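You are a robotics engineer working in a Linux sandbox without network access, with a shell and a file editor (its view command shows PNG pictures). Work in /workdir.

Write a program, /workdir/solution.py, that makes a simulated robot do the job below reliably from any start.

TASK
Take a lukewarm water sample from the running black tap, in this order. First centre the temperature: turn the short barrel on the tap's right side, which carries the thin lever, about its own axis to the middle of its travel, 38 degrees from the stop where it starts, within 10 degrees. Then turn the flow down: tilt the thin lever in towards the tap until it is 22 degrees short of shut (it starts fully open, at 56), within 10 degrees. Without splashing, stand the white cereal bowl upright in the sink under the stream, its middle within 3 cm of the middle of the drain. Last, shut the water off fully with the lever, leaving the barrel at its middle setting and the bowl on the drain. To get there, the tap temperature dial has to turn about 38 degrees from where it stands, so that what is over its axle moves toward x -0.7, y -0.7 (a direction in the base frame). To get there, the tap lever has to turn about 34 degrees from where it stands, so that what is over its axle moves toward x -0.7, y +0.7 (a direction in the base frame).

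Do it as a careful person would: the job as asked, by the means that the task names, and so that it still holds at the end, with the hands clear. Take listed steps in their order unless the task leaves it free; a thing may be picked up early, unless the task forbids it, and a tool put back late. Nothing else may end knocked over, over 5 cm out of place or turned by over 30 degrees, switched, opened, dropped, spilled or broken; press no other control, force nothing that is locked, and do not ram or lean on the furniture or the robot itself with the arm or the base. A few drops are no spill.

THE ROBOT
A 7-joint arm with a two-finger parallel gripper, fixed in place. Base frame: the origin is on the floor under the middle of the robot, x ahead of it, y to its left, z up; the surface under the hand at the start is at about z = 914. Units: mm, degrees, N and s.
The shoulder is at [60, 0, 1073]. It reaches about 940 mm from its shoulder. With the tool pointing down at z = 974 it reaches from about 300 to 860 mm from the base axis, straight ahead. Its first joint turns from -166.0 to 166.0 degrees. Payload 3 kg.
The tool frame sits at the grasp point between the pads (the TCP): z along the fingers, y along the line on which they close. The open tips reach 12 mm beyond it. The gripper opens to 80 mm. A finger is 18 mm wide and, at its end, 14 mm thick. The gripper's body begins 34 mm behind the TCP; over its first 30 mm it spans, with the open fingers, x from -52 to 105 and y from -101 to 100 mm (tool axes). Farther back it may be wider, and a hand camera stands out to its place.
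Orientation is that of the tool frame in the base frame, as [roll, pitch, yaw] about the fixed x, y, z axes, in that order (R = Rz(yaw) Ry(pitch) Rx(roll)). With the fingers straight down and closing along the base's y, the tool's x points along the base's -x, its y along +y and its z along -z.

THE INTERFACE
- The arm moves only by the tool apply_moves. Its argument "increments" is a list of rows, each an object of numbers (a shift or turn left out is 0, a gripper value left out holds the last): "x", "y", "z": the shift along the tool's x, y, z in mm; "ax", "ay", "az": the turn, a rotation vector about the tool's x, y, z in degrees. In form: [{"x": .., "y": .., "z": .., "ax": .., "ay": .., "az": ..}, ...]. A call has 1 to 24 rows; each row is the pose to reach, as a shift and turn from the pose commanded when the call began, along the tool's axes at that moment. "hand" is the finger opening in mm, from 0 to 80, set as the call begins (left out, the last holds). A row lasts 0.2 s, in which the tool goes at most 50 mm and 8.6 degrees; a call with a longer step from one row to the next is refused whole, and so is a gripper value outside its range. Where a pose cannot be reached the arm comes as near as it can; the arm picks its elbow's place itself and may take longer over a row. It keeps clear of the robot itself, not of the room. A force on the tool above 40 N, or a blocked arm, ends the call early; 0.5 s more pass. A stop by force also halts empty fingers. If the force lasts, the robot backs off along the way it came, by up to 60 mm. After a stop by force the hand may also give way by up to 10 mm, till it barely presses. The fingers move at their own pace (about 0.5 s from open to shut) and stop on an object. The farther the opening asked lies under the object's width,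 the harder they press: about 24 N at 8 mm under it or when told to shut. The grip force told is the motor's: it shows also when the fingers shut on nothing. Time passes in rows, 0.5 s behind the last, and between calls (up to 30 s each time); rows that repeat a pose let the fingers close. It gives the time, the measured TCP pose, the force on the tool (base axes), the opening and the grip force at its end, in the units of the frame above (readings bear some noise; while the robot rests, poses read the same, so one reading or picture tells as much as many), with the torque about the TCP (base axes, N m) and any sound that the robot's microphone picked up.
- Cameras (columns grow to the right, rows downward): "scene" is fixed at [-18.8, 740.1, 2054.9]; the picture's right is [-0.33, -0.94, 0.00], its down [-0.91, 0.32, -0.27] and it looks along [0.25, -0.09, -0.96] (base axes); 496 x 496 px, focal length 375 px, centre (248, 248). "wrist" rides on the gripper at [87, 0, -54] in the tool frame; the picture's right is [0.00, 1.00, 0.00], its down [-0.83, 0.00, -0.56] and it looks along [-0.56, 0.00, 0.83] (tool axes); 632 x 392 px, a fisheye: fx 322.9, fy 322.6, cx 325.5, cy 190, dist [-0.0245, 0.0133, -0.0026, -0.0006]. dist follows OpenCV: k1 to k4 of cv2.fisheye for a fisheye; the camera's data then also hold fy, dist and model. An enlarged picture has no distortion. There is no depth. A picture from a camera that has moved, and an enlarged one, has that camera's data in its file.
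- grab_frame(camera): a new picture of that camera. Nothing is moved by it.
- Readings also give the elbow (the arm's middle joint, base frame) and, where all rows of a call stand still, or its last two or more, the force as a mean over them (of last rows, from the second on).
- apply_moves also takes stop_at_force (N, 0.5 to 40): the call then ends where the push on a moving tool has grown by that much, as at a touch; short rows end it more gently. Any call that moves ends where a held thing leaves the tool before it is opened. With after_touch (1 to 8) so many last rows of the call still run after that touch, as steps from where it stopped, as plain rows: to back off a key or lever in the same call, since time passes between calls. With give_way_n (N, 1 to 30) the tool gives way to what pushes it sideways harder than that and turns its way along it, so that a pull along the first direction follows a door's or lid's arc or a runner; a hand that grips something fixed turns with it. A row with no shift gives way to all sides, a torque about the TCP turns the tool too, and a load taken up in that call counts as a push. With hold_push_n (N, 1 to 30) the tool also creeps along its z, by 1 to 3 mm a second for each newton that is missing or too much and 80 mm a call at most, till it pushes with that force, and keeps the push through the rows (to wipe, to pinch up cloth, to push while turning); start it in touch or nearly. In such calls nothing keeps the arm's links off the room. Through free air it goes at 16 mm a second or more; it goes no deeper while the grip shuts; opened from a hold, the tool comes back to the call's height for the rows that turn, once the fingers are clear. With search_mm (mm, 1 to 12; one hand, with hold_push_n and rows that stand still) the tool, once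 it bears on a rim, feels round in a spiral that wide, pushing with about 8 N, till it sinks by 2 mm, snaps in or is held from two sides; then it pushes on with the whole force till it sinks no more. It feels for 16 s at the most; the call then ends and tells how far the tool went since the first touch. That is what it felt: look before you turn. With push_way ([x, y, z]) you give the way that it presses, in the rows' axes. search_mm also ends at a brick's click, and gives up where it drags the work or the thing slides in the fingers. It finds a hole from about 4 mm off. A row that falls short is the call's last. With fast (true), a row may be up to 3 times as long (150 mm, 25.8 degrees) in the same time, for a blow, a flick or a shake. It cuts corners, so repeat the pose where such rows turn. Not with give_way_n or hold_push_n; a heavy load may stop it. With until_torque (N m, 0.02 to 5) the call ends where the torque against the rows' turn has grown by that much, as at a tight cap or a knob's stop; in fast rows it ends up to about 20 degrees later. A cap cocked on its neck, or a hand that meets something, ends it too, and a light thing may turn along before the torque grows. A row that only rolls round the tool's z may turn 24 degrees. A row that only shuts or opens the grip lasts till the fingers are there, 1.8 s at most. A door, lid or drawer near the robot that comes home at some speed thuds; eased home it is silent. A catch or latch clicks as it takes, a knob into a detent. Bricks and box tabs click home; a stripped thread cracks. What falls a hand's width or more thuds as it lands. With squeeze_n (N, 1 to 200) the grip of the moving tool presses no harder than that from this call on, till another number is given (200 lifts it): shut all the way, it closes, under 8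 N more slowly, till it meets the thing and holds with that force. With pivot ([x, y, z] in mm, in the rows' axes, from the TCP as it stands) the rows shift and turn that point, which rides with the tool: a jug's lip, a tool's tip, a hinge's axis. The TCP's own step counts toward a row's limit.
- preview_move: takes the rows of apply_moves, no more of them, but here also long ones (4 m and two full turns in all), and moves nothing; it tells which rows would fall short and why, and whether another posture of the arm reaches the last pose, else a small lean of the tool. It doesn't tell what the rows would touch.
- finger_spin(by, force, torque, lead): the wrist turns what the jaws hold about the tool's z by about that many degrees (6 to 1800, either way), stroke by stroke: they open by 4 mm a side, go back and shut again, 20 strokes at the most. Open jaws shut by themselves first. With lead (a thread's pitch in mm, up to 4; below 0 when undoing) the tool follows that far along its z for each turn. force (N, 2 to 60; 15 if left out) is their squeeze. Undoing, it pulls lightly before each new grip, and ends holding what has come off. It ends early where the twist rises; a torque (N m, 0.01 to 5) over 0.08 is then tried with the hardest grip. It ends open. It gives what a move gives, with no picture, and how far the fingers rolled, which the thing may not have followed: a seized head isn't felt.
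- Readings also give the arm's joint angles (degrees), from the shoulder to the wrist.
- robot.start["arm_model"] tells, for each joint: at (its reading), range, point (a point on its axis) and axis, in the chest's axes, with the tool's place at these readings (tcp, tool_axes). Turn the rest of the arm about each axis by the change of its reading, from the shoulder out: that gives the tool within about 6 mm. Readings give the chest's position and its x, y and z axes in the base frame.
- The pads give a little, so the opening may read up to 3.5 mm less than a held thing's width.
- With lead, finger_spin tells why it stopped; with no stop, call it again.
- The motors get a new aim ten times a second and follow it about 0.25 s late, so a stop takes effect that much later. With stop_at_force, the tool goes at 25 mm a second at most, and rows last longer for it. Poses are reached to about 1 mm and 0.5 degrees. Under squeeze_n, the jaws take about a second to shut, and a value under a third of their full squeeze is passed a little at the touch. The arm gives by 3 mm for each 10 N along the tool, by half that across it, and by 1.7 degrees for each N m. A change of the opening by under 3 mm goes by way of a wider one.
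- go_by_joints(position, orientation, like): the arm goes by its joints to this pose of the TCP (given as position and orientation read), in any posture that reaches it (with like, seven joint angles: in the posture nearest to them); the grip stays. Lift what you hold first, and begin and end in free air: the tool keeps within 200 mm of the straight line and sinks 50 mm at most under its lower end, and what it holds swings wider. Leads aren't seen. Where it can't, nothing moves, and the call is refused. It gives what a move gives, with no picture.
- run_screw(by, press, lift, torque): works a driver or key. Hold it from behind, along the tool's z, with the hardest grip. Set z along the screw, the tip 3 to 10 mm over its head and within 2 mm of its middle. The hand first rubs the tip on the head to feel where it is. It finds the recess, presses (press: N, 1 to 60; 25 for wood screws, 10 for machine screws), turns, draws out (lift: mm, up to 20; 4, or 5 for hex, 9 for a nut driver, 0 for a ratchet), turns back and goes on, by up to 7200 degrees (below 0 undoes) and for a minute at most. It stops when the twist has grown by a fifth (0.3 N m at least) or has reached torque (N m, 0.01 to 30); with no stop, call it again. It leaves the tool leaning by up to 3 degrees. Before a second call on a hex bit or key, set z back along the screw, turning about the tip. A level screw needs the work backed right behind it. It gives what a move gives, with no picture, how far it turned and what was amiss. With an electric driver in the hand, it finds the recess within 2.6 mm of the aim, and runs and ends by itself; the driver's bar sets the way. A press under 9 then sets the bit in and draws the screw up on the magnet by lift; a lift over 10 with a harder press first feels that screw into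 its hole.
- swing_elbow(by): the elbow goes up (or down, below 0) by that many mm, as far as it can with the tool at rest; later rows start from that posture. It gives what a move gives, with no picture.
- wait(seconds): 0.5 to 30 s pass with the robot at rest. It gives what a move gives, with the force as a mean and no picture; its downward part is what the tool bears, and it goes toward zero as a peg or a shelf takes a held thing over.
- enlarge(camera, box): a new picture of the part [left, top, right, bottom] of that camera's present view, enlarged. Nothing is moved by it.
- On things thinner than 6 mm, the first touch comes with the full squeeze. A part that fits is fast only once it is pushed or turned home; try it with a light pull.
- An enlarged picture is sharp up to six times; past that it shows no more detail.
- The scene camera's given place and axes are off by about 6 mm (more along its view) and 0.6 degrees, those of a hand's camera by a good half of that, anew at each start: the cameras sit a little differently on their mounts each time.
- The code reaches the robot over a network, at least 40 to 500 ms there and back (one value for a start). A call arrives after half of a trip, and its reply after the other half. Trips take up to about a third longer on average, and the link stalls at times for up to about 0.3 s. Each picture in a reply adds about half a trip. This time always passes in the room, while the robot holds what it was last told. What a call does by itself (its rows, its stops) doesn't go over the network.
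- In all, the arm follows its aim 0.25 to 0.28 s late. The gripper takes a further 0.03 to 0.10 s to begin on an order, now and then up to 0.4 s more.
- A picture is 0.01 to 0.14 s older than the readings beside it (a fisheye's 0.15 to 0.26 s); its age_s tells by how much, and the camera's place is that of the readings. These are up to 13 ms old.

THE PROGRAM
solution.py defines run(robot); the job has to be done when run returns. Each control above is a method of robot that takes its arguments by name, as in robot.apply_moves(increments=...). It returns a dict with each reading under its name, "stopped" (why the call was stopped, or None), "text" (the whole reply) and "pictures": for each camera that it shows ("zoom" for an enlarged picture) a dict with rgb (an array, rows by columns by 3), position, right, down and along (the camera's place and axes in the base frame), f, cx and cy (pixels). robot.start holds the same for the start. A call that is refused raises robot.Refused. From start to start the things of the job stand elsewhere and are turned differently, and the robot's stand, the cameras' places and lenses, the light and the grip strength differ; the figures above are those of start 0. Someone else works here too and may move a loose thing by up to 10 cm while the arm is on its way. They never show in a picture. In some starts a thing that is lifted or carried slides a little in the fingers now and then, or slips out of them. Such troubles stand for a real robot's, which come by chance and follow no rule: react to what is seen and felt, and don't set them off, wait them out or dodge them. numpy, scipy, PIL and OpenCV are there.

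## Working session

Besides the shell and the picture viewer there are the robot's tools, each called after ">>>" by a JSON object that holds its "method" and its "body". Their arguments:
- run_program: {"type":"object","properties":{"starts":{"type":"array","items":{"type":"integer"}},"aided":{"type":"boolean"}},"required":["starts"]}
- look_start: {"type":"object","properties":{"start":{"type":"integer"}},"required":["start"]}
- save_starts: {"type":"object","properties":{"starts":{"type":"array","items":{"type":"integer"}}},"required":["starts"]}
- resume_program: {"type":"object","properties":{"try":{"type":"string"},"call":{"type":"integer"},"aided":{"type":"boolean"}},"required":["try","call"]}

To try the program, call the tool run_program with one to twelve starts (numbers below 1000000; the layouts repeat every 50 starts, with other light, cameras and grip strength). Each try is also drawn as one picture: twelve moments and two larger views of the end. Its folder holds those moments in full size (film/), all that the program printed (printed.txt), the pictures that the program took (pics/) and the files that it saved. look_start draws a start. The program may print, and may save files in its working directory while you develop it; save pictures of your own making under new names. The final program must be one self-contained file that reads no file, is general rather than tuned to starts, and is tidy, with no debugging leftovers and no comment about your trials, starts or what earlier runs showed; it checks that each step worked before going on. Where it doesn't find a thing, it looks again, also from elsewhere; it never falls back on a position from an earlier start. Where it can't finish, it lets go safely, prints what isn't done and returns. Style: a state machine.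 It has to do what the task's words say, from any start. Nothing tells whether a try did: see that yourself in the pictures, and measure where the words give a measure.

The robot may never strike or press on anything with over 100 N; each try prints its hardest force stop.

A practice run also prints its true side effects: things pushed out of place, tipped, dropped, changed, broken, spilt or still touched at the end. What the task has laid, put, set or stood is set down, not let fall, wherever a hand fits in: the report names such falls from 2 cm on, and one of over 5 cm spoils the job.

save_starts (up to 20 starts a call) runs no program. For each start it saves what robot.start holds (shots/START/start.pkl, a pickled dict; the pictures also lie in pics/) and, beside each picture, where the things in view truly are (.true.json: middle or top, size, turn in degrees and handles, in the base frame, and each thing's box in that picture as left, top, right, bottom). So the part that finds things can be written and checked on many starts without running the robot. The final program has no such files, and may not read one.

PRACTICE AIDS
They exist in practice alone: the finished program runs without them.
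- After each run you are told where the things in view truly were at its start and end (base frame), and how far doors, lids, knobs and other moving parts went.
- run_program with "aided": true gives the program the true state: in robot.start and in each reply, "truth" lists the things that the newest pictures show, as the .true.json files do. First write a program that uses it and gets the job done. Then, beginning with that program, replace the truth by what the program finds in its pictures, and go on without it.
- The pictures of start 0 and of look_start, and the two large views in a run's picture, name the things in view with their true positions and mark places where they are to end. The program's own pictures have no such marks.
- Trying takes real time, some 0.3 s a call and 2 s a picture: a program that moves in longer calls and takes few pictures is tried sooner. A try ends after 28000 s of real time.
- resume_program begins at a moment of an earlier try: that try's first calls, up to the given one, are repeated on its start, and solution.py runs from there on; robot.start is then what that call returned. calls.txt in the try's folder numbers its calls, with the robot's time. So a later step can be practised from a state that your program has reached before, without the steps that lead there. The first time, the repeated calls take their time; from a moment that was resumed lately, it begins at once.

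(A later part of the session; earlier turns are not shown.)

View /workdir/dev/m_scene0.jpg

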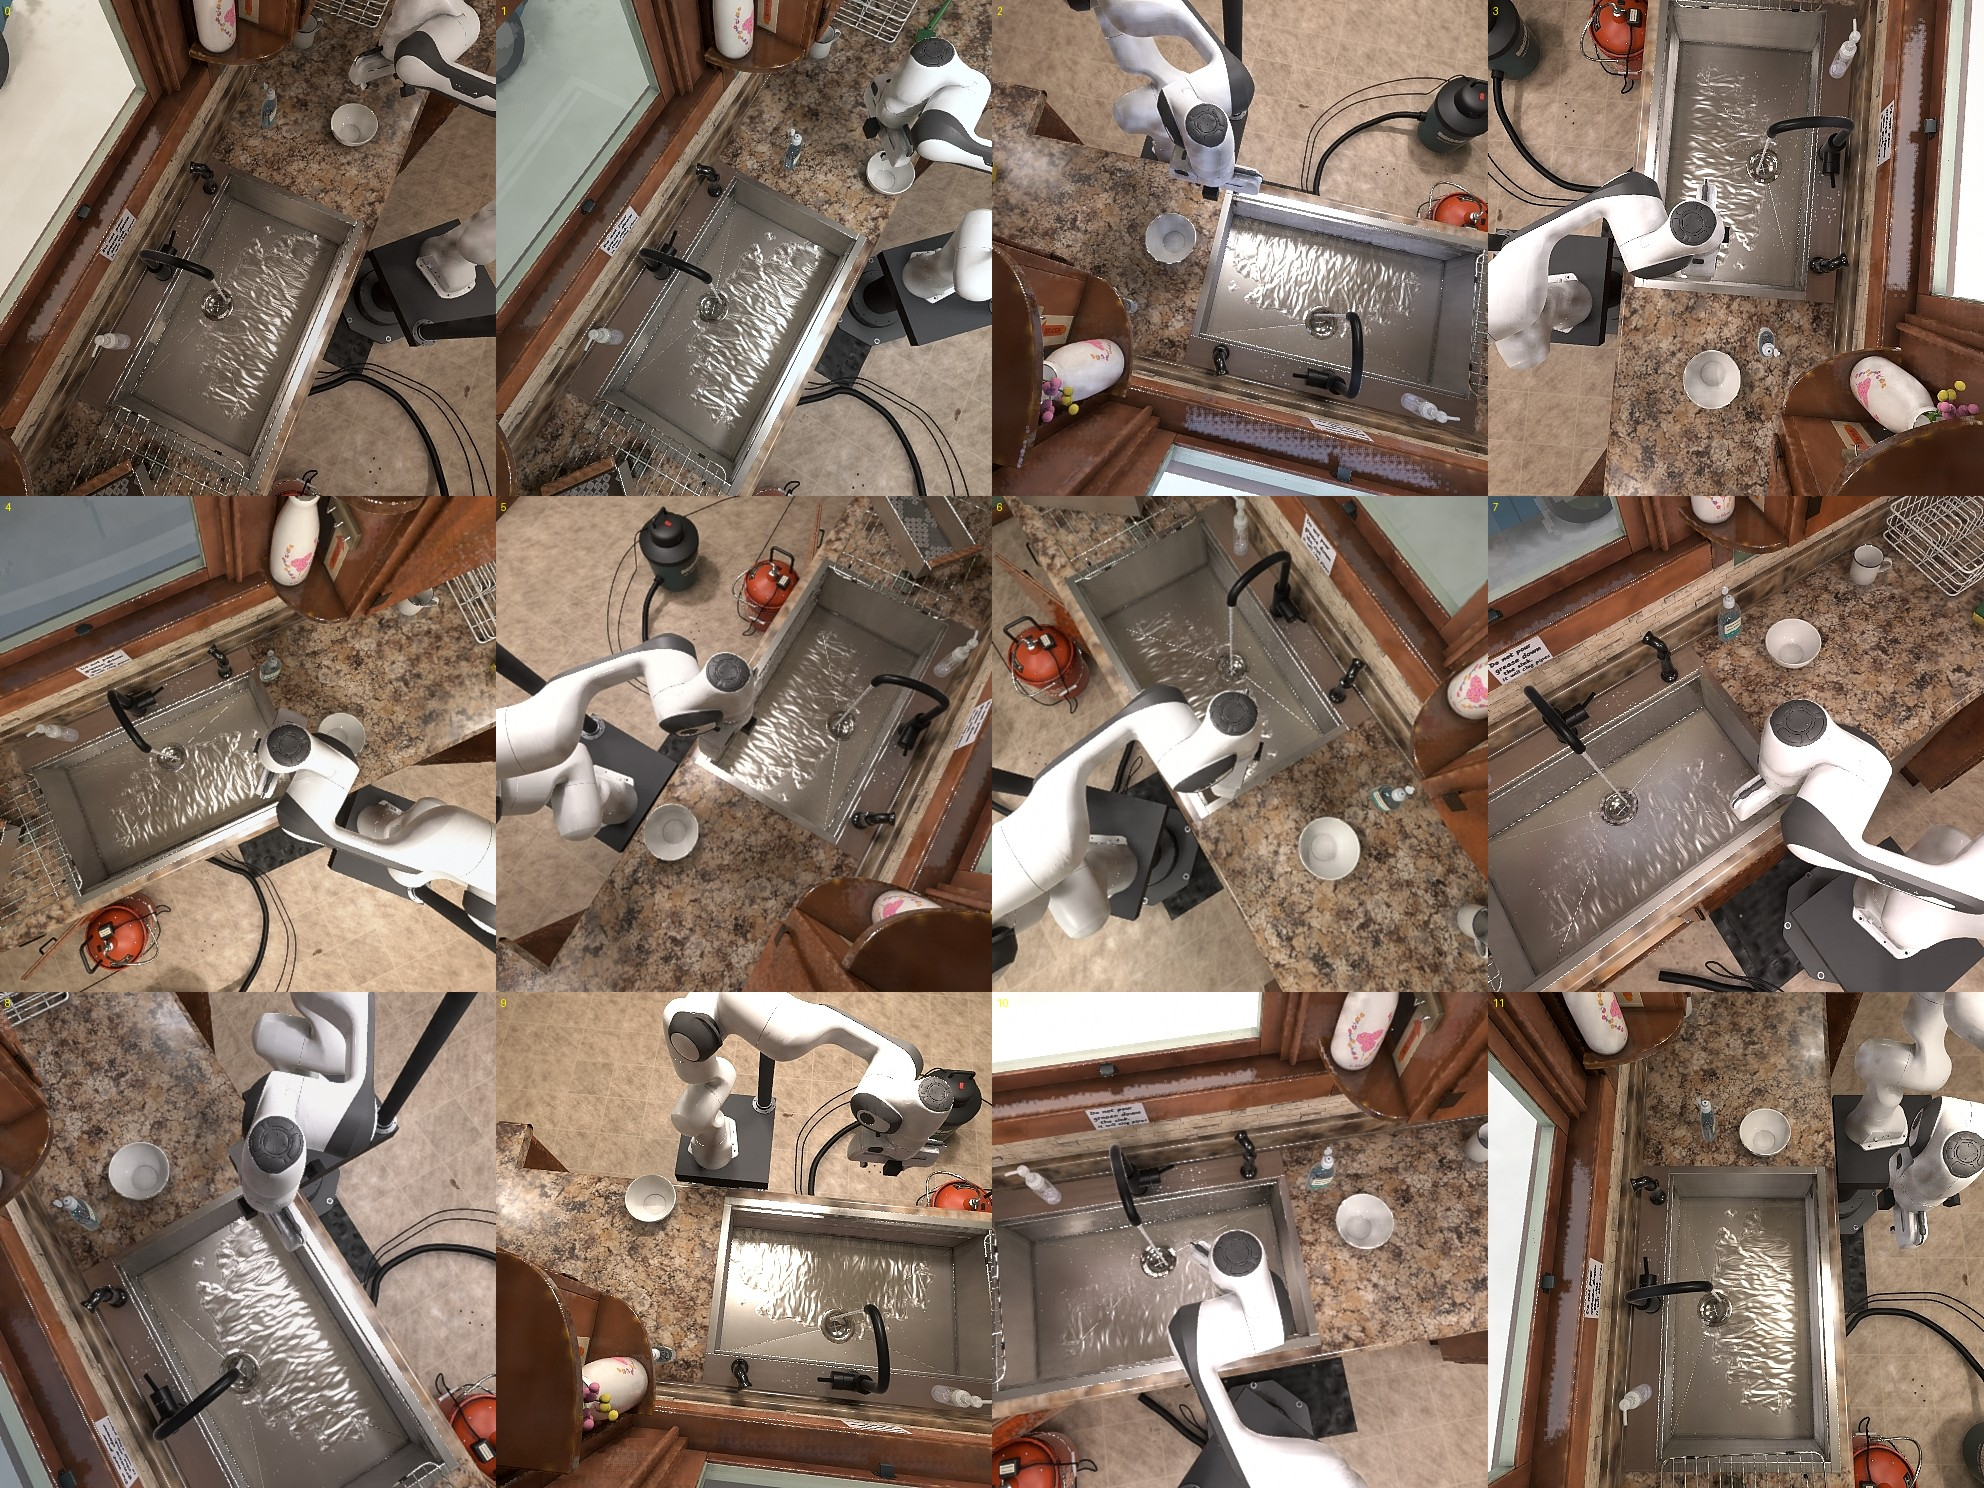

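>>> {"method": "save_starts", "body": {"starts": [20,21,22,23,24,25,26,27,28,29,30,31,32,33,34,35]}}

```text
shots/20: start.pkl, pics/000_scene.true.json, pics/000_wrist.true.json
shots/21: start.pkl, pics/000_scene.true.json, pics/000_wrist.true.json
shots/22: start.pkl, pics/000_scene.true.json, pics/000_wrist.true.json
shots/23: start.pkl, pics/000_scene.true.json, pics/000_wrist.true.json
shots/24: start.pkl, pics/000_scene.true.json, pics/000_wrist.true.json
shots/25: start.pkl, pics/000_scene.true.json, pics/000_wrist.true.json
shots/26: start.pkl, pics/000_scene.true.json, pics/000_wrist.true.json
shots/27: start.pkl, pics/000_scene.true.json, pics/000_wrist.true.json
shots/28: start.pkl, pics/000_scene.true.json, pics/000_wrist.true.json
shots/29: start.pkl, pics/000_scene.true.json, pics/000_wrist.true.json
shots/30: start.pkl, pics/000_scene.true.json, pics/000_wrist.true.json
shots/31: start.pkl, pics/000_scene.true.json, pics/000_wrist.true.json
shots/32: start.pkl, pics/000_scene.true.json, pics/000_wrist.true.json
shots/33: start.pkl, pics/000_scene.true.json, pics/000_wrist.true.json
shots/34: start.pkl, pics/000_scene.true.json, pics/000_wrist.true.json
shots/35: start.pkl, pics/000_scene.true.json, pics/000_wrist.true.json
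```

```bash
cd /workdir; cat > dev/summ.py <<'E'
import pickle,json,sys,glob,numpy as np
def load(i):
    d=pickle.load(open(f'/workdir/shots/{i}/start.pkl','rb'))
    t={}
    for c in ('scene','wrist'):
        for th in json.load(open(f'/workdir/shots/{i}/pics/000_{c}.true.json'))['things']: t[th['name']]=th
    a=np.radians(t['sink']['yaw']+90); R=np.array([[np.cos(a),-np.sin(a),0],[np.sin(a),np.cos(a),0],[0,0,1]])
    o=np.array([*t['sink']['top'][:2],0])+R@[265,0,0]
    return d,t,R,o
if __name__=='__main__':
  ids=sorted(int(p.split('/')[-1]) for p in glob.glob('shots/*'))
  for i in ids:
    d,t,R,o=load(i)
    f=lambda p:np.round(R.T@(np.array(p)-o)).astype(int).tolist()
    g=lambda n:f(t[n]['centre'])[:2] if n in t else None
    print(i,'yaw',t['sink']['yaw']+90,'base',f([0,0,0])[:2],'tcp',f(d['position']),'bowl',g('cereal bowl'),'r',int(np.hypot(*t['cereal bowl']['centre'][:2])),'soap',g('dish soap bottle'),'cam',f(d['pictures']['scene']['position']),int(d['pictures']['scene']['f']),'dial',t['tap temperature dial']['now'],t['tap lever']['now'])
E
python3 dev/summ.py
```

```text
0 yaw 45.0 base [-855, -450] tcp [-362, -675, 1218] bowl [-343, -695] r 567 soap [-73, -625] cam [-345, 87, 2055] 375 dial 0.0 56.0
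1 yaw -45.0 base [-805, -500] tcp [-376, -526, 1236] bowl [-468, -626] r 359 soap [-172, -532] cam [-346, 82, 2072] 379 dial 0.0 56.0
2 yaw 0.0 base [-705, -650] tcp [-398, -409, 1201] bowl [-290, -535] r 430 soap [-73, -622] cam [-110, -291, 2033] 373 dial 0.0 56.0
3 yaw 0.0 base [-805, -500] tcp [-301, -275, 1153] bowl [-267, -636] r 554 soap [-135, -532] cam [-233, -333, 2064] 416 dial 0.0 56.0
4 yaw -45.0 base [-755, -650] tcp [-331, -326, 1226] bowl [-359, -562] r 405 soap [-73, -449] cam [-346, -248, 2058] 347 dial 0.0 56.0
5 yaw 0.0 base [-755, -650] tcp [-416, -328, 1203] bowl [-443, -618] r 313 soap None cam [-261, -536, 2052] 383 dial 0.0 56.0
6 yaw 45.0 base [-855, -351] tcp [-357, -358, 1171] bowl [-266, -646] r 658 soap [-73, -621] cam [-436, -509, 2004] 400 dial 0.0 56.0
7 yaw 0.0 base [-855, -450] tcp [-498, -298, 1210] bowl [-146, -633] r 732 soap None cam [-646, -99, 1999] 452 dial 0.0 56.0
8 yaw 0.0 base [-755, -600] tcp [-381, -262, 1238] bowl [-203, -558] r 553 soap None cam [-225, -72, 2049] 461 dial 0.0 56.0
9 yaw 0.0 base [-805, -500] tcp [-531, -12, 1166] bowl [-453, -631] r 375 soap None cam [-51, -308, 2057] 392 dial 0.0 56.0
10 yaw 45.0 base [-855, -250] tcp [-358, -224, 1180] bowl [-218, -586] r 720 soap [-73, -502] cam [-488, -200, 2027] 423 dial 0.0 56.0
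11 yaw 0.0 base [-755, -650] tcp [-590, -198, 1182] bowl [-320, -500] r 460 soap None cam [-250, 64, 2013] 387 dial 0.0 56.0
12 yaw 0.0 base [-755, -650] tcp [-503, -168, 1188] bowl [-243, -553] r 521 soap None cam [-354, 76, 2028] 391 dial 0.0 56.0
13 yaw -45.0 base [-755, -650] tcp [-490, -359, 1180] bowl [-299, -571] r 462 soap [-150, -532] cam [-407, -267, 2055] 385 dial 0.0 56.0
14 yaw -45.0 base [-755, -600] tcp [-419, -177, 1159] bowl [-465, -537] r 296 soap None cam [-580, -41, 2041] 531 dial 0.0 56.0
15 yaw 0.0 base [-705, -650] tcp [-340, -526, 1226] bowl [-342, -587] r 368 soap [-125, -532] cam [-234, -78, 2068] 575 dial 0.0 56.0
16 yaw 0.0 base [-705, -650] tcp [-398, -186, 1158] bowl [-352, -516] r 377 soap None cam [-365, -22, 2036] 379 dial 0.0 56.0
17 yaw 45.0 base [-855, -450] tcp [-462, -604, 1203] bowl [-331, -623] r 551 soap [-142, -532] cam [-441, -489, 2002] 377 dial 0.0 56.0
18 yaw 0.0 base [-705, -650] tcp [-251, -648, 1235] bowl [-203, -626] r 502 soap [-73, -637] cam [-565, -321, 2048] 447 dial 0.0 56.0
19 yaw 0.0 base [-755, -550] tcp [-612, -113, 1174] bowl [-301, -478] r 459 soap None cam [-317, -269, 2002] 351 dial 0.0 56.0
20 yaw 0.0 base [-755, -550] tcp [-369, -545, 1151] bowl [-264, -497] r 493 soap [-73, -600] cam [-273, 39, 2012] 410 dial 0.0 56.0
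21 yaw 0.0 base [-755, -600] tcp [-573, -81, 1218] bowl [-332, -729] r 442 soap None cam [-390, -67, 2108] 334 dial 0.0 56.0
22 yaw 0.0 base [-805, -500] tcp [-329, -661, 1238] bowl [-356, -550] r 451 soap [-4, -532] cam [-284, -292, 2034] 441 dial 0.0 56.0
23 yaw 0.0 base [-805, -500] tcp [-608, -43, 1243] bowl [-381, -645] r 448 soap None cam [-436, -372, 2066] 322 dial 0.0 56.0
24 yaw 0.0 base [-705, -650] tcp [-380, -250, 1257] bowl [-275, -544] r 442 soap None cam [-61, -304, 2026] 374 dial 0.0 56.0
25 yaw 45.0 base [-855, -351] tcp [-417, -330, 1214] bowl [-324, -709] r 640 soap None cam [-258, -337, 2091] 352 dial 0.0 56.0
26 yaw 0.0 base [-805, -500] tcp [-273, -374, 1255] bowl [-330, -706] r 517 soap [-73, -500] cam [-491, -269, 2084] 338 dial 0.0 56.0
27 yaw -45.0 base [-855, -450] tcp [-595, -165, 1152] bowl [-240, -649] r 646 soap None cam [-112, -384, 2033] 392 dial 0.0 56.0
28 yaw 0.0 base [-755, -600] tcp [-482, -225, 1230] bowl [-274, -543] r 484 soap None cam [-204, -503, 1988] 483 dial 0.0 56.0
29 yaw -45.0 base [-755, -650] tcp [-542, -292, 1161] bowl [-283, -556] r 481 soap None cam [-294, 100, 2026] 346 dial 0.0 56.0
30 yaw 0.0 base [-705, -650] tcp [-560, -199, 1206] bowl [-219, -562] r 493 soap None cam [-207, -405, 2037] 488 dial 0.0 56.0
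31 yaw -90.0 base [-755, -650] tcp [-570, -140, 1246] bowl [-323, -474] r 466 soap None cam [-470, -427, 1965] 404 dial 0.0 56.0
32 yaw 0.0 base [-755, -550] tcp [-527, -151, 1253] bowl [-235, -496] r 522 soap None cam [-344, 25, 2012] 395 dial 0.0 56.0
33 yaw -45.0 base [-805, -600] tcp [-635, -228, 1159] bowl [-187, -704] r 627 soap None cam [-453, -74, 2086] 366 dial 0.0 56.0
34 yaw -45.0 base [-855, -450] tcp [-421, -130, 1186] bowl [-201, -680] r 693 soap None cam [-285, 87, 2049] 339 dial 0.0 56.0
35 yaw 0.0 base [-755, -600] tcp [-588, -110, 1189] bowl [-419, -504] r 349 soap None cam [-341, -241, 2045] 369 dial 0.0 56.0
```

```bash
cd /workdir; cat > dev/lib.py <<'E'
import numpy as np, cv2, pickle
from scipy.spatial.transform import Rotation as Rot
def unit(v):
    v=np.asarray(v,float); return v/np.linalg.norm(v)
def Rz(a): return Rot.from_euler('z',a,degrees=True).as_matrix()
def axes(z,x):
    z=unit(z); x=np.asarray(x,float); x=unit(x-z*(x@z)); return np.column_stack([x,np.cross(z,x),z])
class Arm:
    def __init__(s,robot):
        s.r=robot; s.take(robot.start); s.n=0
    def take(s,rep):
        s.last=rep; s.p=np.array(rep['position'],float); s.R=Rot.from_euler('xyz',rep['orientation'],degrees=True).as_matrix()
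        return rep
    def rows(s,way,step=40,turn=7):
        out=[]; p0,R0=s.p,s.R
        for p,R in way:
            p=np.asarray(p,float); rv=Rot.from_matrix(R0.T@R).as_rotvec()
            n=max(1,int(np.ceil(max(np.linalg.norm(p-p0)/step,np.degrees(np.linalg.norm(rv))/turn))))
            for k in range(1,n+1):
                out.append((p0+(p-p0)*k/n,R0@Rot.from_rotvec(rv*k/n).as_matrix()))
            p0,R0=p,R
        return out
    def inc(s,ps):
        o=[]
        for p,R in ps:
            d=s.R.T@(p-s.p); a=Rot.from_matrix(s.R.T@R).as_rotvec(degrees=True)
            o.append(dict(zip(('x','y','z','ax','ay','az'),map(float,(*d,*a)))))
        return o
    def go(s,way,step=40,turn=7,**kw):
        ps=s.rows(way,step,turn)
        for i in range(0,len(ps),24):
            rep=s.take(s.r.apply_moves(increments=s.inc(ps[i:i+24]),**kw))
            if rep['stopped']: print('STOP',rep['stopped']); break
        return rep
    def save(s,pic,name):
        pickle.dump(pic,open(name+'.pkl','wb'))
def frame(truth):
    t={x['name']:x for x in truth}
    F=Rz(t['sink']['yaw']+90); o=np.array([*t['sink']['top'][:2],0])+F@[265,0,0]
    return F,o,t
def project(pic,P):
    P=np.atleast_2d(P)-pic['position']; x,y,z=P@pic['right'],P@pic['down'],P@pic['along']
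    if pic.get('model')=='fisheye':
        r=np.hypot(x,y); th=np.arctan2(r,z); k=pic['dist']; td=th*(1+k[0]*th**2+k[1]*th**4+k[2]*th**6+k[3]*th**8)
        s=td/np.maximum(r,1e-9); return np.column_stack([pic['cx']+pic['f']*x*s,pic['cy']+pic['fy']*y*s])
    return np.column_stack([pic['cx']+pic['f']*x/z,pic['cy']+pic['f']*y/z])
E
cat > dev/e1.py <<'E'
def run(robot):
    a=Arm(robot); F,o,t=frame(robot.start['truth'])
    W=lambda *p:o+F@np.array(p,float)
    c=project(robot.start['pictures']['scene'],W(0,-40,1000))[0]
    r=robot.enlarge(camera='scene',box=[int(c[0]-50),int(c[1]-50),int(c[0]+50),int(c[1]+50)]); a.save(r['pictures']['zoom'],'sz')
    print(r['text'], r.keys())
    views=[((-330,-250,1200),(0.3,0.2,-1)),((-250,-110,1100),(0.6,0,-1)),((-200,-110,1030),(1,0,-0.7)),((-130,-260,1150),(0.1,0.5,-1))]
    for k,(p,z) in enumerate(views):
        z=unit(z); h=unit(np.array([-p[0],-60-p[1],0.]))
        R=F@axes(z,-h+[0,0,-1e-3]); 
        r=a.go([(W(*p),R)]); print(r['text'],list(r['pictures']))
        r=robot.grab_frame(camera='wrist'); pic=r['pictures']['wrist']; a.save(pic,f'w{k}')
        c=project(pic,W(0,-60,990))[0]
        r=robot.enlarge(camera='wrist',box=[int(c[0]-90),int(max(0,c[1]-70)),int(c[0]+90),int(min(391,c[1]+70))]); a.save(r['pictures']['zoom'],f'z{k}')
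        print({k:v for k,v in r['pictures']['zoom'].items() if k!='rgb'},r['pictures']['zoom']['rgb'].shape)
E
cat dev/lib.py dev/e1.py > solution.py
```

```text
(no output)
```

>>> {"method": "run_program", "body": {"starts": [3], "aided": true}}

```text
start 3: the program ran to its end; ended at 11 s after 13 calls; force stops 0; side effects: none; picture: runs/003_start3/film.png
truly, at the start (base frame, mm): tap temperature dial middle [805.0, 435.0, 975.0], turned to 0.0 degrees (shut 0.0, open 75.0); tap lever middle [805.0, 405.0, 1003.0], turned to 56.0 degrees (shut 0.0, open 56.0); cereal bowl middle [538.0, -136.0, 948.0], turned -7.0 degrees; sink top [540.0, 500.0, 695.0], turned -90.0 degrees; sprayer trigger middle [781.0, 181.0, 1032.0], slid to -0.0 (shut 0.0, open 5.0); flip lid middle [686.0, -32.0, 1085.0], turned to 112.0 degrees (shut 0.0, open 125.0); side sprayer middle [817.0, 189.0, 999.0], turned -90.0 degrees; dish soap bottle middle [670.0, -32.0, 992.0], turned -90.0 degrees
truly, at the end (base frame, mm): tap temperature dial middle [805.0, 435.0, 975.0], turned to 0.0 degrees (shut 0.0, open 75.0); tap lever middle [805.0, 405.0, 1003.0], turned to 56.0 degrees (shut 0.0, open 56.0); cereal bowl middle [538.0, -136.0, 948.0], turned -7.0 degrees; sink top [540.0, 500.0, 695.0], turned -90.0 degrees; sprayer trigger middle [781.0, 181.0, 1032.0], slid to -0.0 (shut 0.0, open 5.0); side sprayer middle [817.0, 189.0, 999.0], turned -90.0 degrees; flip lid middle [686.0, -32.0, 1085.0], turned to 112.0 degrees (shut 0.0, open 125.0); hand-written notice middle [880.0, 479.0, 1157.0], turned -90.0 degrees; dish soap bottle middle [670.0, -32.0, 992.0], turned -90.0 degrees; vase middle [829.0, -13.0, 1442.0], turned -94.0 degrees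; arrow card middle [785.0, -88.0, 1402.0], turned 180.0 degrees
truly, parts that move: tap temperature dial turns from 0 (shut) to 75 (open) degrees: 0 at the start, 0 to 0 on the way, 0 at the end; tap lever turns from 0 (shut) to 56 (open) degrees: 56 at the start, 56 to 56 on the way, 56 at the end; sprayer trigger slides from 0 (shut) to 5 (open) mm: -0 at the start, -0 to -0 on the way, -0 at the end; flip lid turns from 0 (shut) to 125 (open) degrees: 112 at the start, 112 to 112 on the way, 112 at the end; soap pump slides from 0 (shut) to 14 (open) mm: -0 at the start, -0 to -0 on the way, -0 at the end
6, 0.7, 53.9, 0.8]
elbow: [8.4, -33.3, 1391.7]
joints allow a turn about the tool's z of: [160.0, -250.0]
chest position: [-0.2, -0.0, 1073.1]
chest axes: [[1.0, 0.0, 0.0], [0.0, 1.0, 0.0], [0.0, 0.0, 1.0]] []
{'position': array([ 390. ,  199. , 1222.5]), 'right': array([-0.4979,  0.8669,  0.0253]), 'down': array([0.5208, 0.2755, 0.808 ]), 'along': array([ 0.6935,  0.4155, -0.5886]), 'f': 1038.6, 'cx': 325.1, 'cy': 113.7, 'age_s': 0.199} (632, 632, 3)
time: 4.5
position: [556.1, 389.6, 1101.3]
orientation: [-171.9, 30.1, -164.7]
contact_force: [-0.7, 0.2, -0.3]
wrist_torque: [-0.01, 0.01, -0.03]
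opening: 79.9
grasp_force: 0.0
joint angles: [26.4, 3.5, 15.2, 117.3, -33.8, 40.3, 50.8]
elbow: [138.5, 63.6, 1383.0]
joints allow a turn about the tool's z of: [60.0, -260.0]
chest position: [-0.2, -0.0, 1073.1]
chest axes: [[1.0, 0.0, 0.0001], [0.0, 1.0, 0.0], [-0.0001, 0.0, 1.0]] []
{'position': array([ 457.5,  369.5, 1104.2]), 'right': array([-0.1954,  0.9733, -0.1199]), 'down': array([0.3989, 0.1905, 0.897 ]), 'along': array([ 0.8959,  0.1275, -0.4254]), 'f': 1049.4, 'cx': 269.4, 'cy': 161.6, 'age_s': 0.194} (632, 632, 3)
time: 6.8
position: [604.3, 390.9, 1028.8]
orientation: [-150.6, 48.7, -143.1]
contact_force: [0.8, -0.2, 0.3]
wrist_torque: [0.04, 0.03, 0.0]
opening: 79.9
grasp_force: 0.2
joint angles: [30.2, 13.8, 8.6, 116.8, -89.1, 32.0, 88.4]
elbow: [188.2, 87.4, 1360.9]
joints allow a turn about the tool's z of: [30.0, -290.0]
chest position: [-0.0, -0.0, 1073.1]
chest axes: [[1.0, 0.0, -0.0001], [0.0, 1.0, 0.0], [0.0001, 0.0, 1.0]] []
{'position': array([516.1, 355.9, 996.3]), 'right': array([-0.2287,  0.9183, -0.3233]), 'down': array([-0.0232,  0.3269,  0.9448]), 'along': array([ 0.9732,  0.2235, -0.0534]), 'f': 1070.8, 'cx': 265.9, 'cy': 257.4, 'age_s': 0.202} (632, 632, 3)
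time: 10.2
position: [674.1, 239.4, 1150.0]
orientation: [168.4, 24.8, -127.9]
contact_force: [-0.7, -0.7, -0.2]
wrist_torque: [-0.03, 0.05, 0.0]
opening: 79.9
grasp_force: 0.2
joint angles: [-10.4, 11.4, 28.6, 99.2, 21.4, 58.9, -46.8]
elbow: [195.9, 14.2, 1368.4]
joints allow a turn about the tool's z of: [160.0, -200.0]
chest position: [-0.0, -0.0, 1073.1]
chest axes: [[1.0, -0.0001, -0.0001], [0.0001, 1.0, 0.0], [0.0001, 0.0, 1.0]] []
{'position': array([ 622.1,  153. , 1162.6]), 'right': array([-0.8261,  0.5328,  0.1833]), 'down': array([0.4077, 0.3409, 0.847 ]), 'along': array([ 0.3888,  0.7746, -0.4989]), 'f': 1061.2, 'cx': 410.4, 'cy': 235.4, 'age_s': 0.215} (632, 632, 3)
```

```bash
cd /workdir; ls runs/003_start3 runs/003_start3/*/; head -30 runs/003_start3/printed.txt; cat runs/003_start3/calls.txt; cat > dev/mont.py <<'E'
import sys,pickle
from PIL import Image
def mont(ims,out,n=3,h=None):
    ims=[i if isinstance(i,Image.Image) else Image.fromarray(i) for i in ims]
    if h: ims=[i.resize((int(i.width*h/i.height),h),Image.LANCZOS) for i in ims]
    w=max(i.width for i in ims); hh=max(i.height for i in ims)
    m=Image.new('RGB',(w*min(n,len(ims)),hh*((len(ims)+n-1)//n)))
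    for k,i in enumerate(ims): m.paste(i,((k%n)*w,(k//n)*hh))
    m.save(out,quality=90)
if __name__=='__main__':
    out,n,h=sys.argv[1],int(sys.argv[2]),int(sys.argv[3])
    mont([Image.fromarray(pickle.load(open(f,'rb'))['rgb']) if f.endswith('pkl') else Image.open(f).convert('RGB') for f in sys.argv[4:]],out,n,h or None)
E
R=runs/003_start3; python3 dev/mont.py dev/a.jpg 2 0 $(find $R -name 'z?.pkl'|sort);  python3 dev/mont.py dev/b.jpg 2 0 $(find $R -name 'w?.pkl'|sort)
```

```text
runs/003_start3:
calls.txt
film
film.png
pics
printed.txt
solution.py
sz.pkl
w0.pkl
w1.pkl
w2.pkl
w3.pkl
z0.pkl
z1.pkl
z2.pkl
z3.pkl

runs/003_start3/film/:
00_0s.png
01_0s.png
02_5s.png
03_5s.png
04_5s.png
05_5s.png
06_10s.png
07_10s.png
08_10s.png
09_10s.png
10_11s.png
11_11s.png

runs/003_start3/pics/:
000_scene.json
000_scene.png
000_wrist.json
000_wrist.png
001_zoom.json
001_zoom.png
003_wrist.json
003_wrist.png
004_zoom.json
004_zoom.png
006_wrist.json
006_wrist.png
007_zoom.json
007_zoom.png
010_wrist.json
010_wrist.png
011_zoom.json
011_zoom.png
014_wrist.json
014_wrist.png
015_zoom.json
015_zoom.png
4.96 times; it has an f, cx and cy of its own dict_keys(['stopped', 'text', '4.96 times; it has an f, cx and cy of its own', 'truth', 'pictures'])
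time: 2.2
position: [474.7, 250.2, 1199.9]
orientation: [178.5, 19.7, -150.5]
contact_force: [0.0, -0.2, -0.4]
wrist_torque: [0.02, -0.01, 0.01]
opening: 79.9
grasp_force: 0.0
joint angles: [31.8, -25.2, -0.9, 131.6, 0.7, 53.9, 0.8]
elbow: [8.4, -33.3, 1391.7]
joints allow a turn about the tool's z of: [160.0, -250.0]
chest position: [-0.2, -0.0, 1073.1]
chest axes: [[1.0, 0.0, 0.0], [0.0, 1.0, 0.0], [0.0, 0.0, 1.0]] []
{'position': array([ 390. ,  199. , 1222.5]), 'right': array([-0.4979,  0.8669,  0.0253]), 'down': array([0.5208, 0.2755, 0.808 ]), 'along': array([ 0.6935,  0.4155, -0.5886]), 'f': 1038.6, 'cx': 325.1, 'cy': 113.7, 'age_s': 0.199} (632, 632, 3)
time: 4.5
position: [556.1, 389.6, 1101.3]
orientation: [-171.9, 30.1, -164.7]
contact_force: [-0.7, 0.2, -0.3]
wrist_torque: [-0.01, 0.01, -0.03]
opening: 79.9
grasp_force: 0.0
joint angles: [26.4, 3.5, 15.2, 117.3, -33.8, 40.3, 50.8]
elbow: [138.5, 63.6, 1383.0]
joints allow a turn about the tool's z of: [60.0, -260.0]
chest position: [-0.2, -0.0, 1073.1]
chest axes: [[1.0, 0.0, 0.0001], [0.0, 1.0, 0.0], [-0.0001, 0.0, 1.0]] []
{'position': array([ 457.5,  369.5, 1104.2]), 'right': array([-0.1954,  0.9733, -0.1199]), 'down': array([0.3989, 0.1905, 0.897 ]), 'along': array([ 0.8959,  0.1275, -0.4254]), 'f': 1049.4, 'cx': 269.4, 'cy': 161.6, 'age_s': 0.194} (632, 632, 3)
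time: 6.8
position: [604.3, 390.9, 1028.8]
orientation: [-150.6, 48.7, -143.1]
1 0.1 s enlarge
2 2.2 s apply_moves
3 2.4 s grab_frame
4 2.6 s enlarge
5 4.5 s apply_moves
6 4.7 s grab_frame
7 5.0 s enlarge
8 6.8 s apply_moves
9 7.0 s grab_frame
10 7.3 s enlarge
11 10.2 s apply_moves
12 10.3 s grab_frame
13 10.7 s enlarge
```

View /workdir/dev/a.jpg

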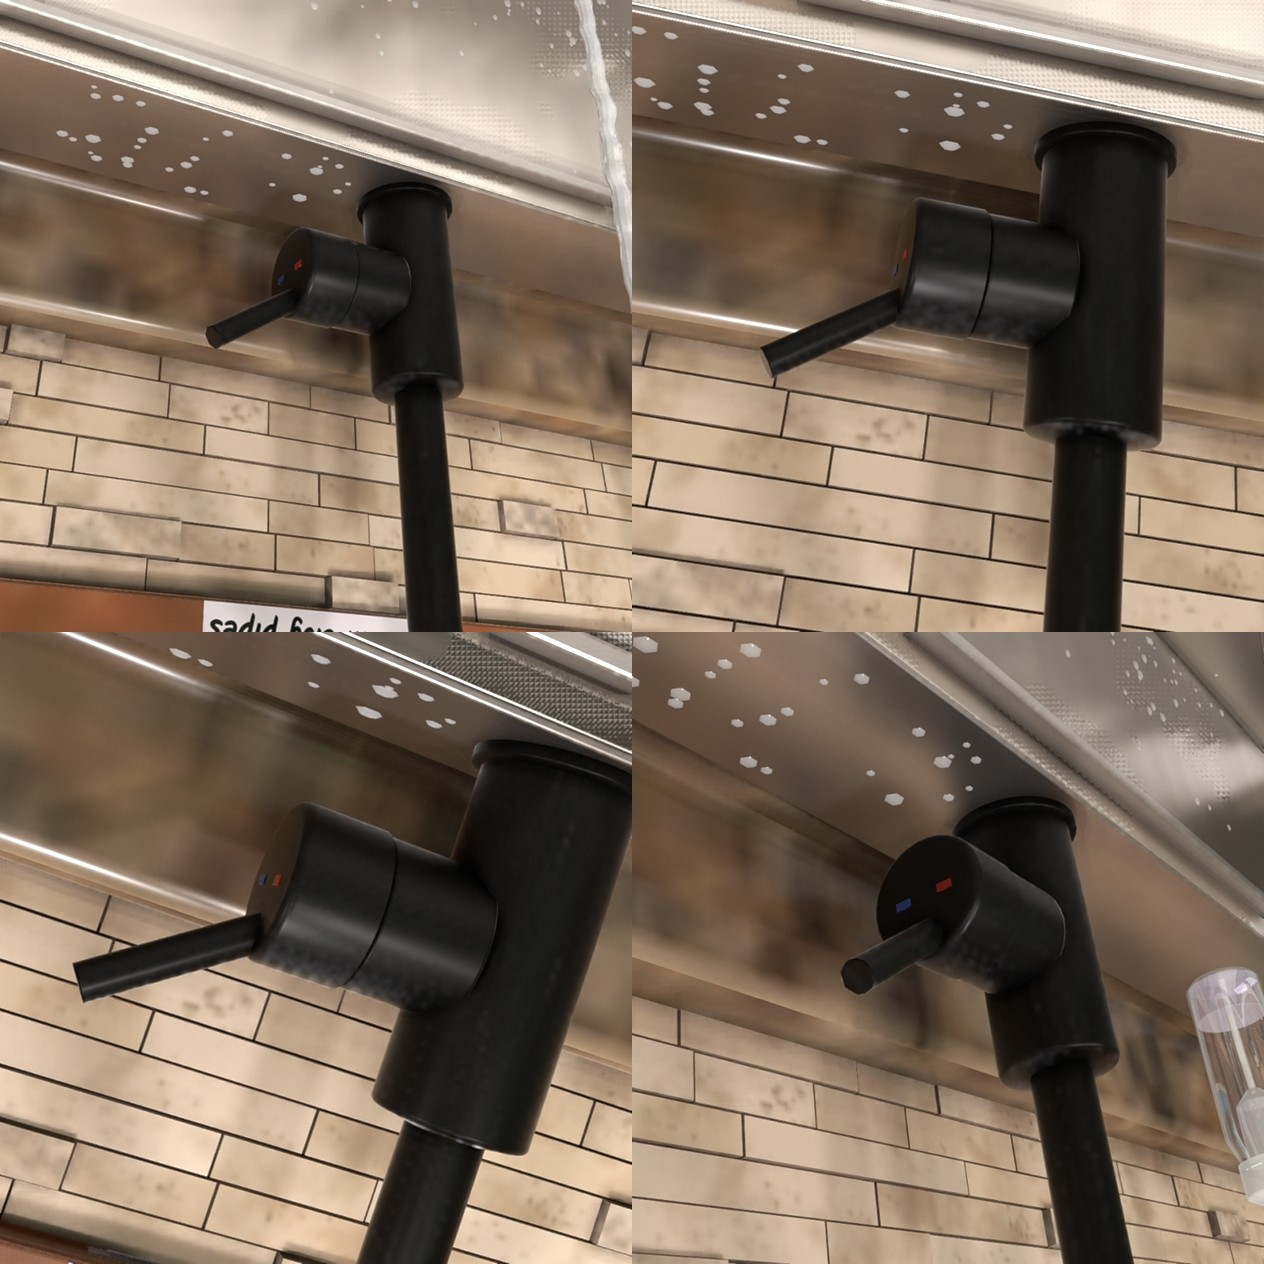

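View /workdir/dev/b.jpg

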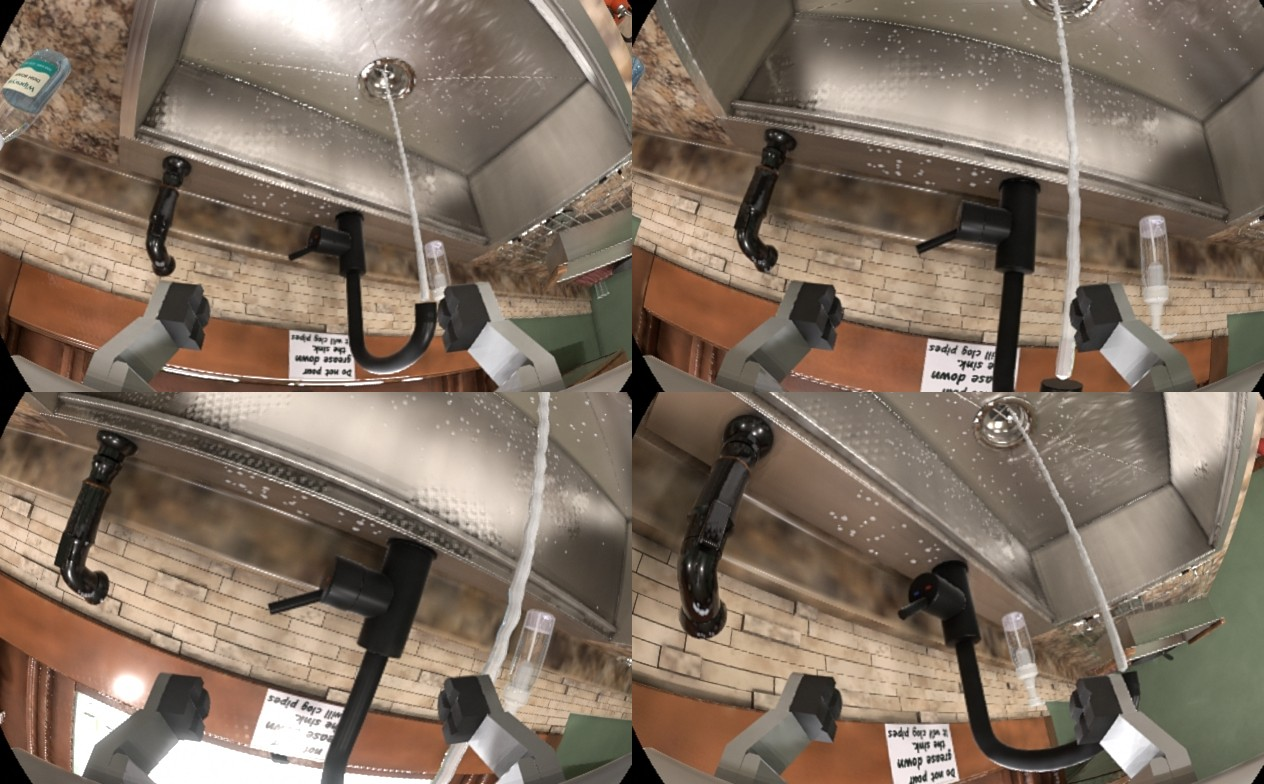

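```bash
cd /workdir; cat > dev/ortho.py <<'E'
import sys; sys.path.insert(0,'/workdir/dev')
from lib import *; from summ import load
from mont import mont
def ortho(z,ur=(-700,250),vr=(-1100,600),s=1.5):
    u=np.arange(ur[1],ur[0],-s); v=np.arange(vr[1],vr[0],-s)
    V,U=np.meshgrid(v,u); ims=[]
    for i in range(36):
        d,t,R,o=load(i); pic=d['pictures']['scene']
        P=np.stack([U,V,np.full_like(U,z)],-1).reshape(-1,3)@R.T+o
        q=project(pic,P).reshape(*U.shape,2).astype(np.float32)
        im=cv2.remap(pic['rgb'].astype(np.float32),q[...,0],q[...,1],cv2.INTER_LINEAR,borderValue=(np.nan,)*3)
        ims.append(im.astype(np.float16))
    m=np.nan_to_num(np.nanmedian(np.array(ims),0)).astype(np.uint8).copy()
    for k in range(ur[0],ur[1],100):
        y=int((ur[1]-k)/s); cv2.line(m,(0,y),(15,y),(255,255,0)); cv2.putText(m,str(k),(16,y),0,0.4,(255,255,0))
    for k in range(vr[0],vr[1],100):
        x=int((vr[1]-k)/s); cv2.line(m,(x,0),(x,15),(255,255,0)); cv2.putText(m,str(k),(x-12,28),0,0.4,(255,255,0))
    return m
mont([ortho(914),ortho(1333,ur=(-400,250))],'dev/a.jpg',1)
E
python3 dev/ortho.py 2>/dev/null
```

```text
(no output)
```

View /workdir/dev/a.jpg

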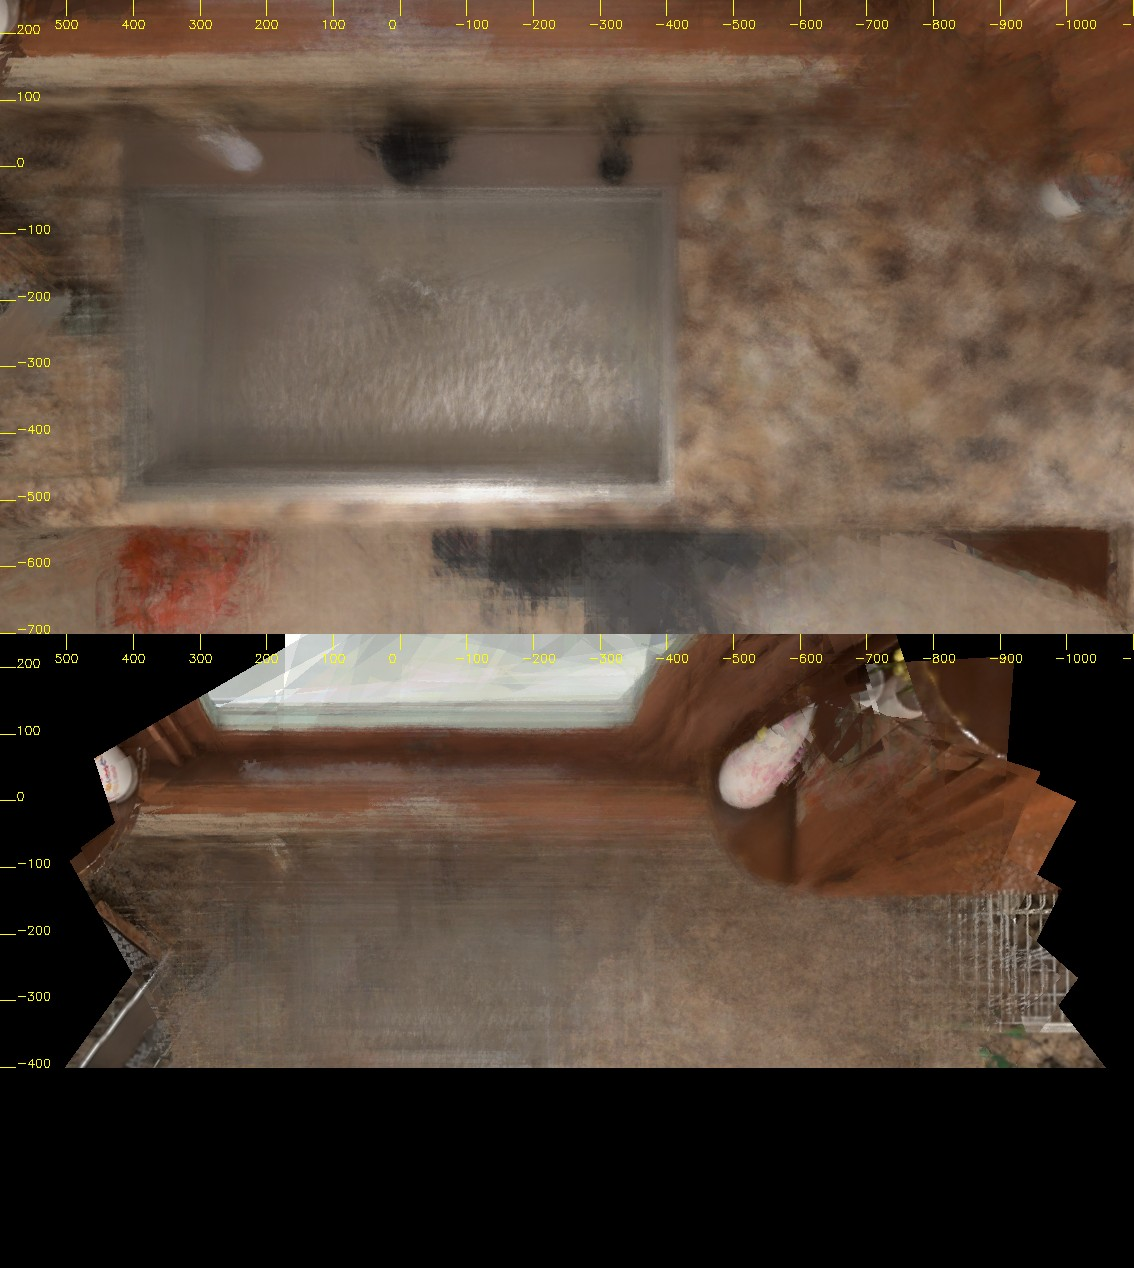

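```bash
cd /workdir; cat > dev/fit0.py <<'E'
import sys; sys.path.insert(0,'/workdir/dev')
from lib import *; from summ import load
from mont import mont
from scipy.optimize import least_squares
def ray(pic,q):
    q=np.atleast_2d(q).astype(float)
    x=(q[:,0]-pic['cx'])/pic['f']; y=(q[:,1]-pic['cy'])/pic.get('fy',pic['f'])
    if pic.get('model')=='fisheye':
        td=np.hypot(x,y); th=td.copy(); k=pic['dist']
        for _ in range(6): th=td/(1+k[0]*th**2+k[1]*th**4+k[2]*th**6+k[3]*th**8)
        s=np.sin(th)/np.maximum(td,1e-9); d=np.column_stack([x*s,y*s,np.cos(th)])
    else: d=np.column_stack([x,y,np.ones_like(x)]); d/=np.linalg.norm(d,axis=1)[:,None]
    return d@np.array([pic['right'],pic['down'],pic['along']])
def tri(obs):
    A=np.zeros((3,3)); b=np.zeros(3)
    for pic,q in obs:
        d=ray(pic,q)[0]; M=np.eye(3)-np.outer(d,d); A+=M; b+=M@pic['position']
    return np.linalg.solve(A,b)
if __name__=='__main__':
    d,t,F,o=load(3)
    Z=[pickle.load(open(f'runs/003_start3/z{k}.pkl','rb')) for k in range(4)]
    Wp=[pickle.load(open(f'runs/003_start3/w{k}.pkl','rb')) for k in range(4)]
    L=lambda P:np.round(F.T@(P-o),1)
    print('lever tip',L(tri([(Z[0],(213,337)),(Z[1],(768-632,361)),(Z[2],(80,981-632)),(Z[3],(856-632,976-632))])))
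    print('red',L(tri([(Z[0],(298,265)),(Z[1],(905-632,255)),(Z[2],(277,880-632)),(Z[3],(944-632,885-632))])))
    print('blue',L(tri([(Z[0],(281,280)),(Z[1],(895-632,270)),(Z[2],(262,880-632)),(Z[3],(903-632,905-632))])))
    print('drain',L(tri([(Wp[0],(388,79)),(Wp[3],(1003-632,420-392))])))
    print('spout',L(tri([(Wp[0],(425,303)),(Wp[1],(1062-632,381)),(Wp[3],(1127-632,672-392))])))
    print('bodytop',L(tri([(Z[0],(418,388)),(Z[1],(1092-632,436)),(Z[2],(447,1125-632)),(Z[3],(1061-632,1064-632))])))
    print('sprayer head',L(tri([(Wp[0],(165,268)),(Wp[1],(766-632,262)),(Wp[2],(95,588-392)),(Wp[3],(703-632,620-392))])))
    print('notice corner',L(tri([(Wp[0],(289,331)),(Wp[1],(927-632,339)),(Wp[2],(269,688-392)),(Wp[3],(885-632,724-392))])))
    print('apex',L(tri([(Wp[0],(385,364)),(Wp[3],(1040-632,760-392))])))
E
python3 dev/fit0.py
```

```text
lever tip [   1.6 -116.9 1020.2]
red [ -8.7 -77.  977.7]
blue [  9.4 -77.  977.7]
drain [-165.1    4.7  671.8]
spout [-176.4  -32.1 1131.3]
bodytop [  -1.3   -4.1 1026.8]
sprayer head [  35.8 -300.3 1067.5]
notice corner [  76.2  -83.7 1118.2]
apex [ -62.8   -4.4 1189.7]
```

```bash
cd /workdir; cat > dev/e2.py <<'E'
def campose(c,target,roll=0):
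    al=unit(np.array(target)-c); right=unit(np.cross([0,0,1],al)); right=Rot.from_rotvec(al*np.radians(roll)).apply(right); down=np.cross(al,right)
    C=np.column_stack([right,down,al]); T=np.column_stack([[0,1,0],[-0.8272,0,-0.5618],[-0.5618,0,0.8272]])
    R=Rot.from_matrix(C@T.T).as_matrix()
    return c-R@[87,0,-54],R
def run(robot):
    a=Arm(robot); F,o,t=frame(robot.start['truth'])
    W=lambda *p:o+F@np.array(p,float)
    b=F.T@(np.array(t['cereal bowl']['centre'])-o)
    views=[((-480,-350,1230),(-60,0,1020),0,110),((-480,-150,1200),(-60,0,1020),0,110),((-300,-380,1200),(-60,0,1020),0,120),((-330,-300,1250),(-100,0,900),0,150),((-300,-200,1130),(0,-60,990),0,90),
       ((-300,-330,1200),b,0,120),((b[0]-200,b[1]+100,1120),b,0,130),((b[0]-100,b[1]+20,1250),b,0,120)]
    for k,(c,tg,roll,hw) in enumerate(views):
        p,R=campose(W(*c),W(*tg),roll)
        if k==5: p,R=campose(W(-450,-400,1200),W(*tg))
        r=a.go([(p,R)]); print(k,r['joint angles'],np.round(a.p-p))
        r=robot.grab_frame(camera='wrist'); pic=r['pictures']['wrist']; a.save(pic,f'w{k}')
        c=project(pic,W(*tg))[0]
        r=robot.enlarge(camera='wrist',box=[int(c[0]-hw),int(max(0,c[1]-hw)),int(c[0]+hw),int(min(391,c[1]+hw))]); a.save(r['pictures']['zoom'],f'z{k}')
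E
cat dev/lib.py dev/e2.py > solution.py
```

```text
(no output)
```

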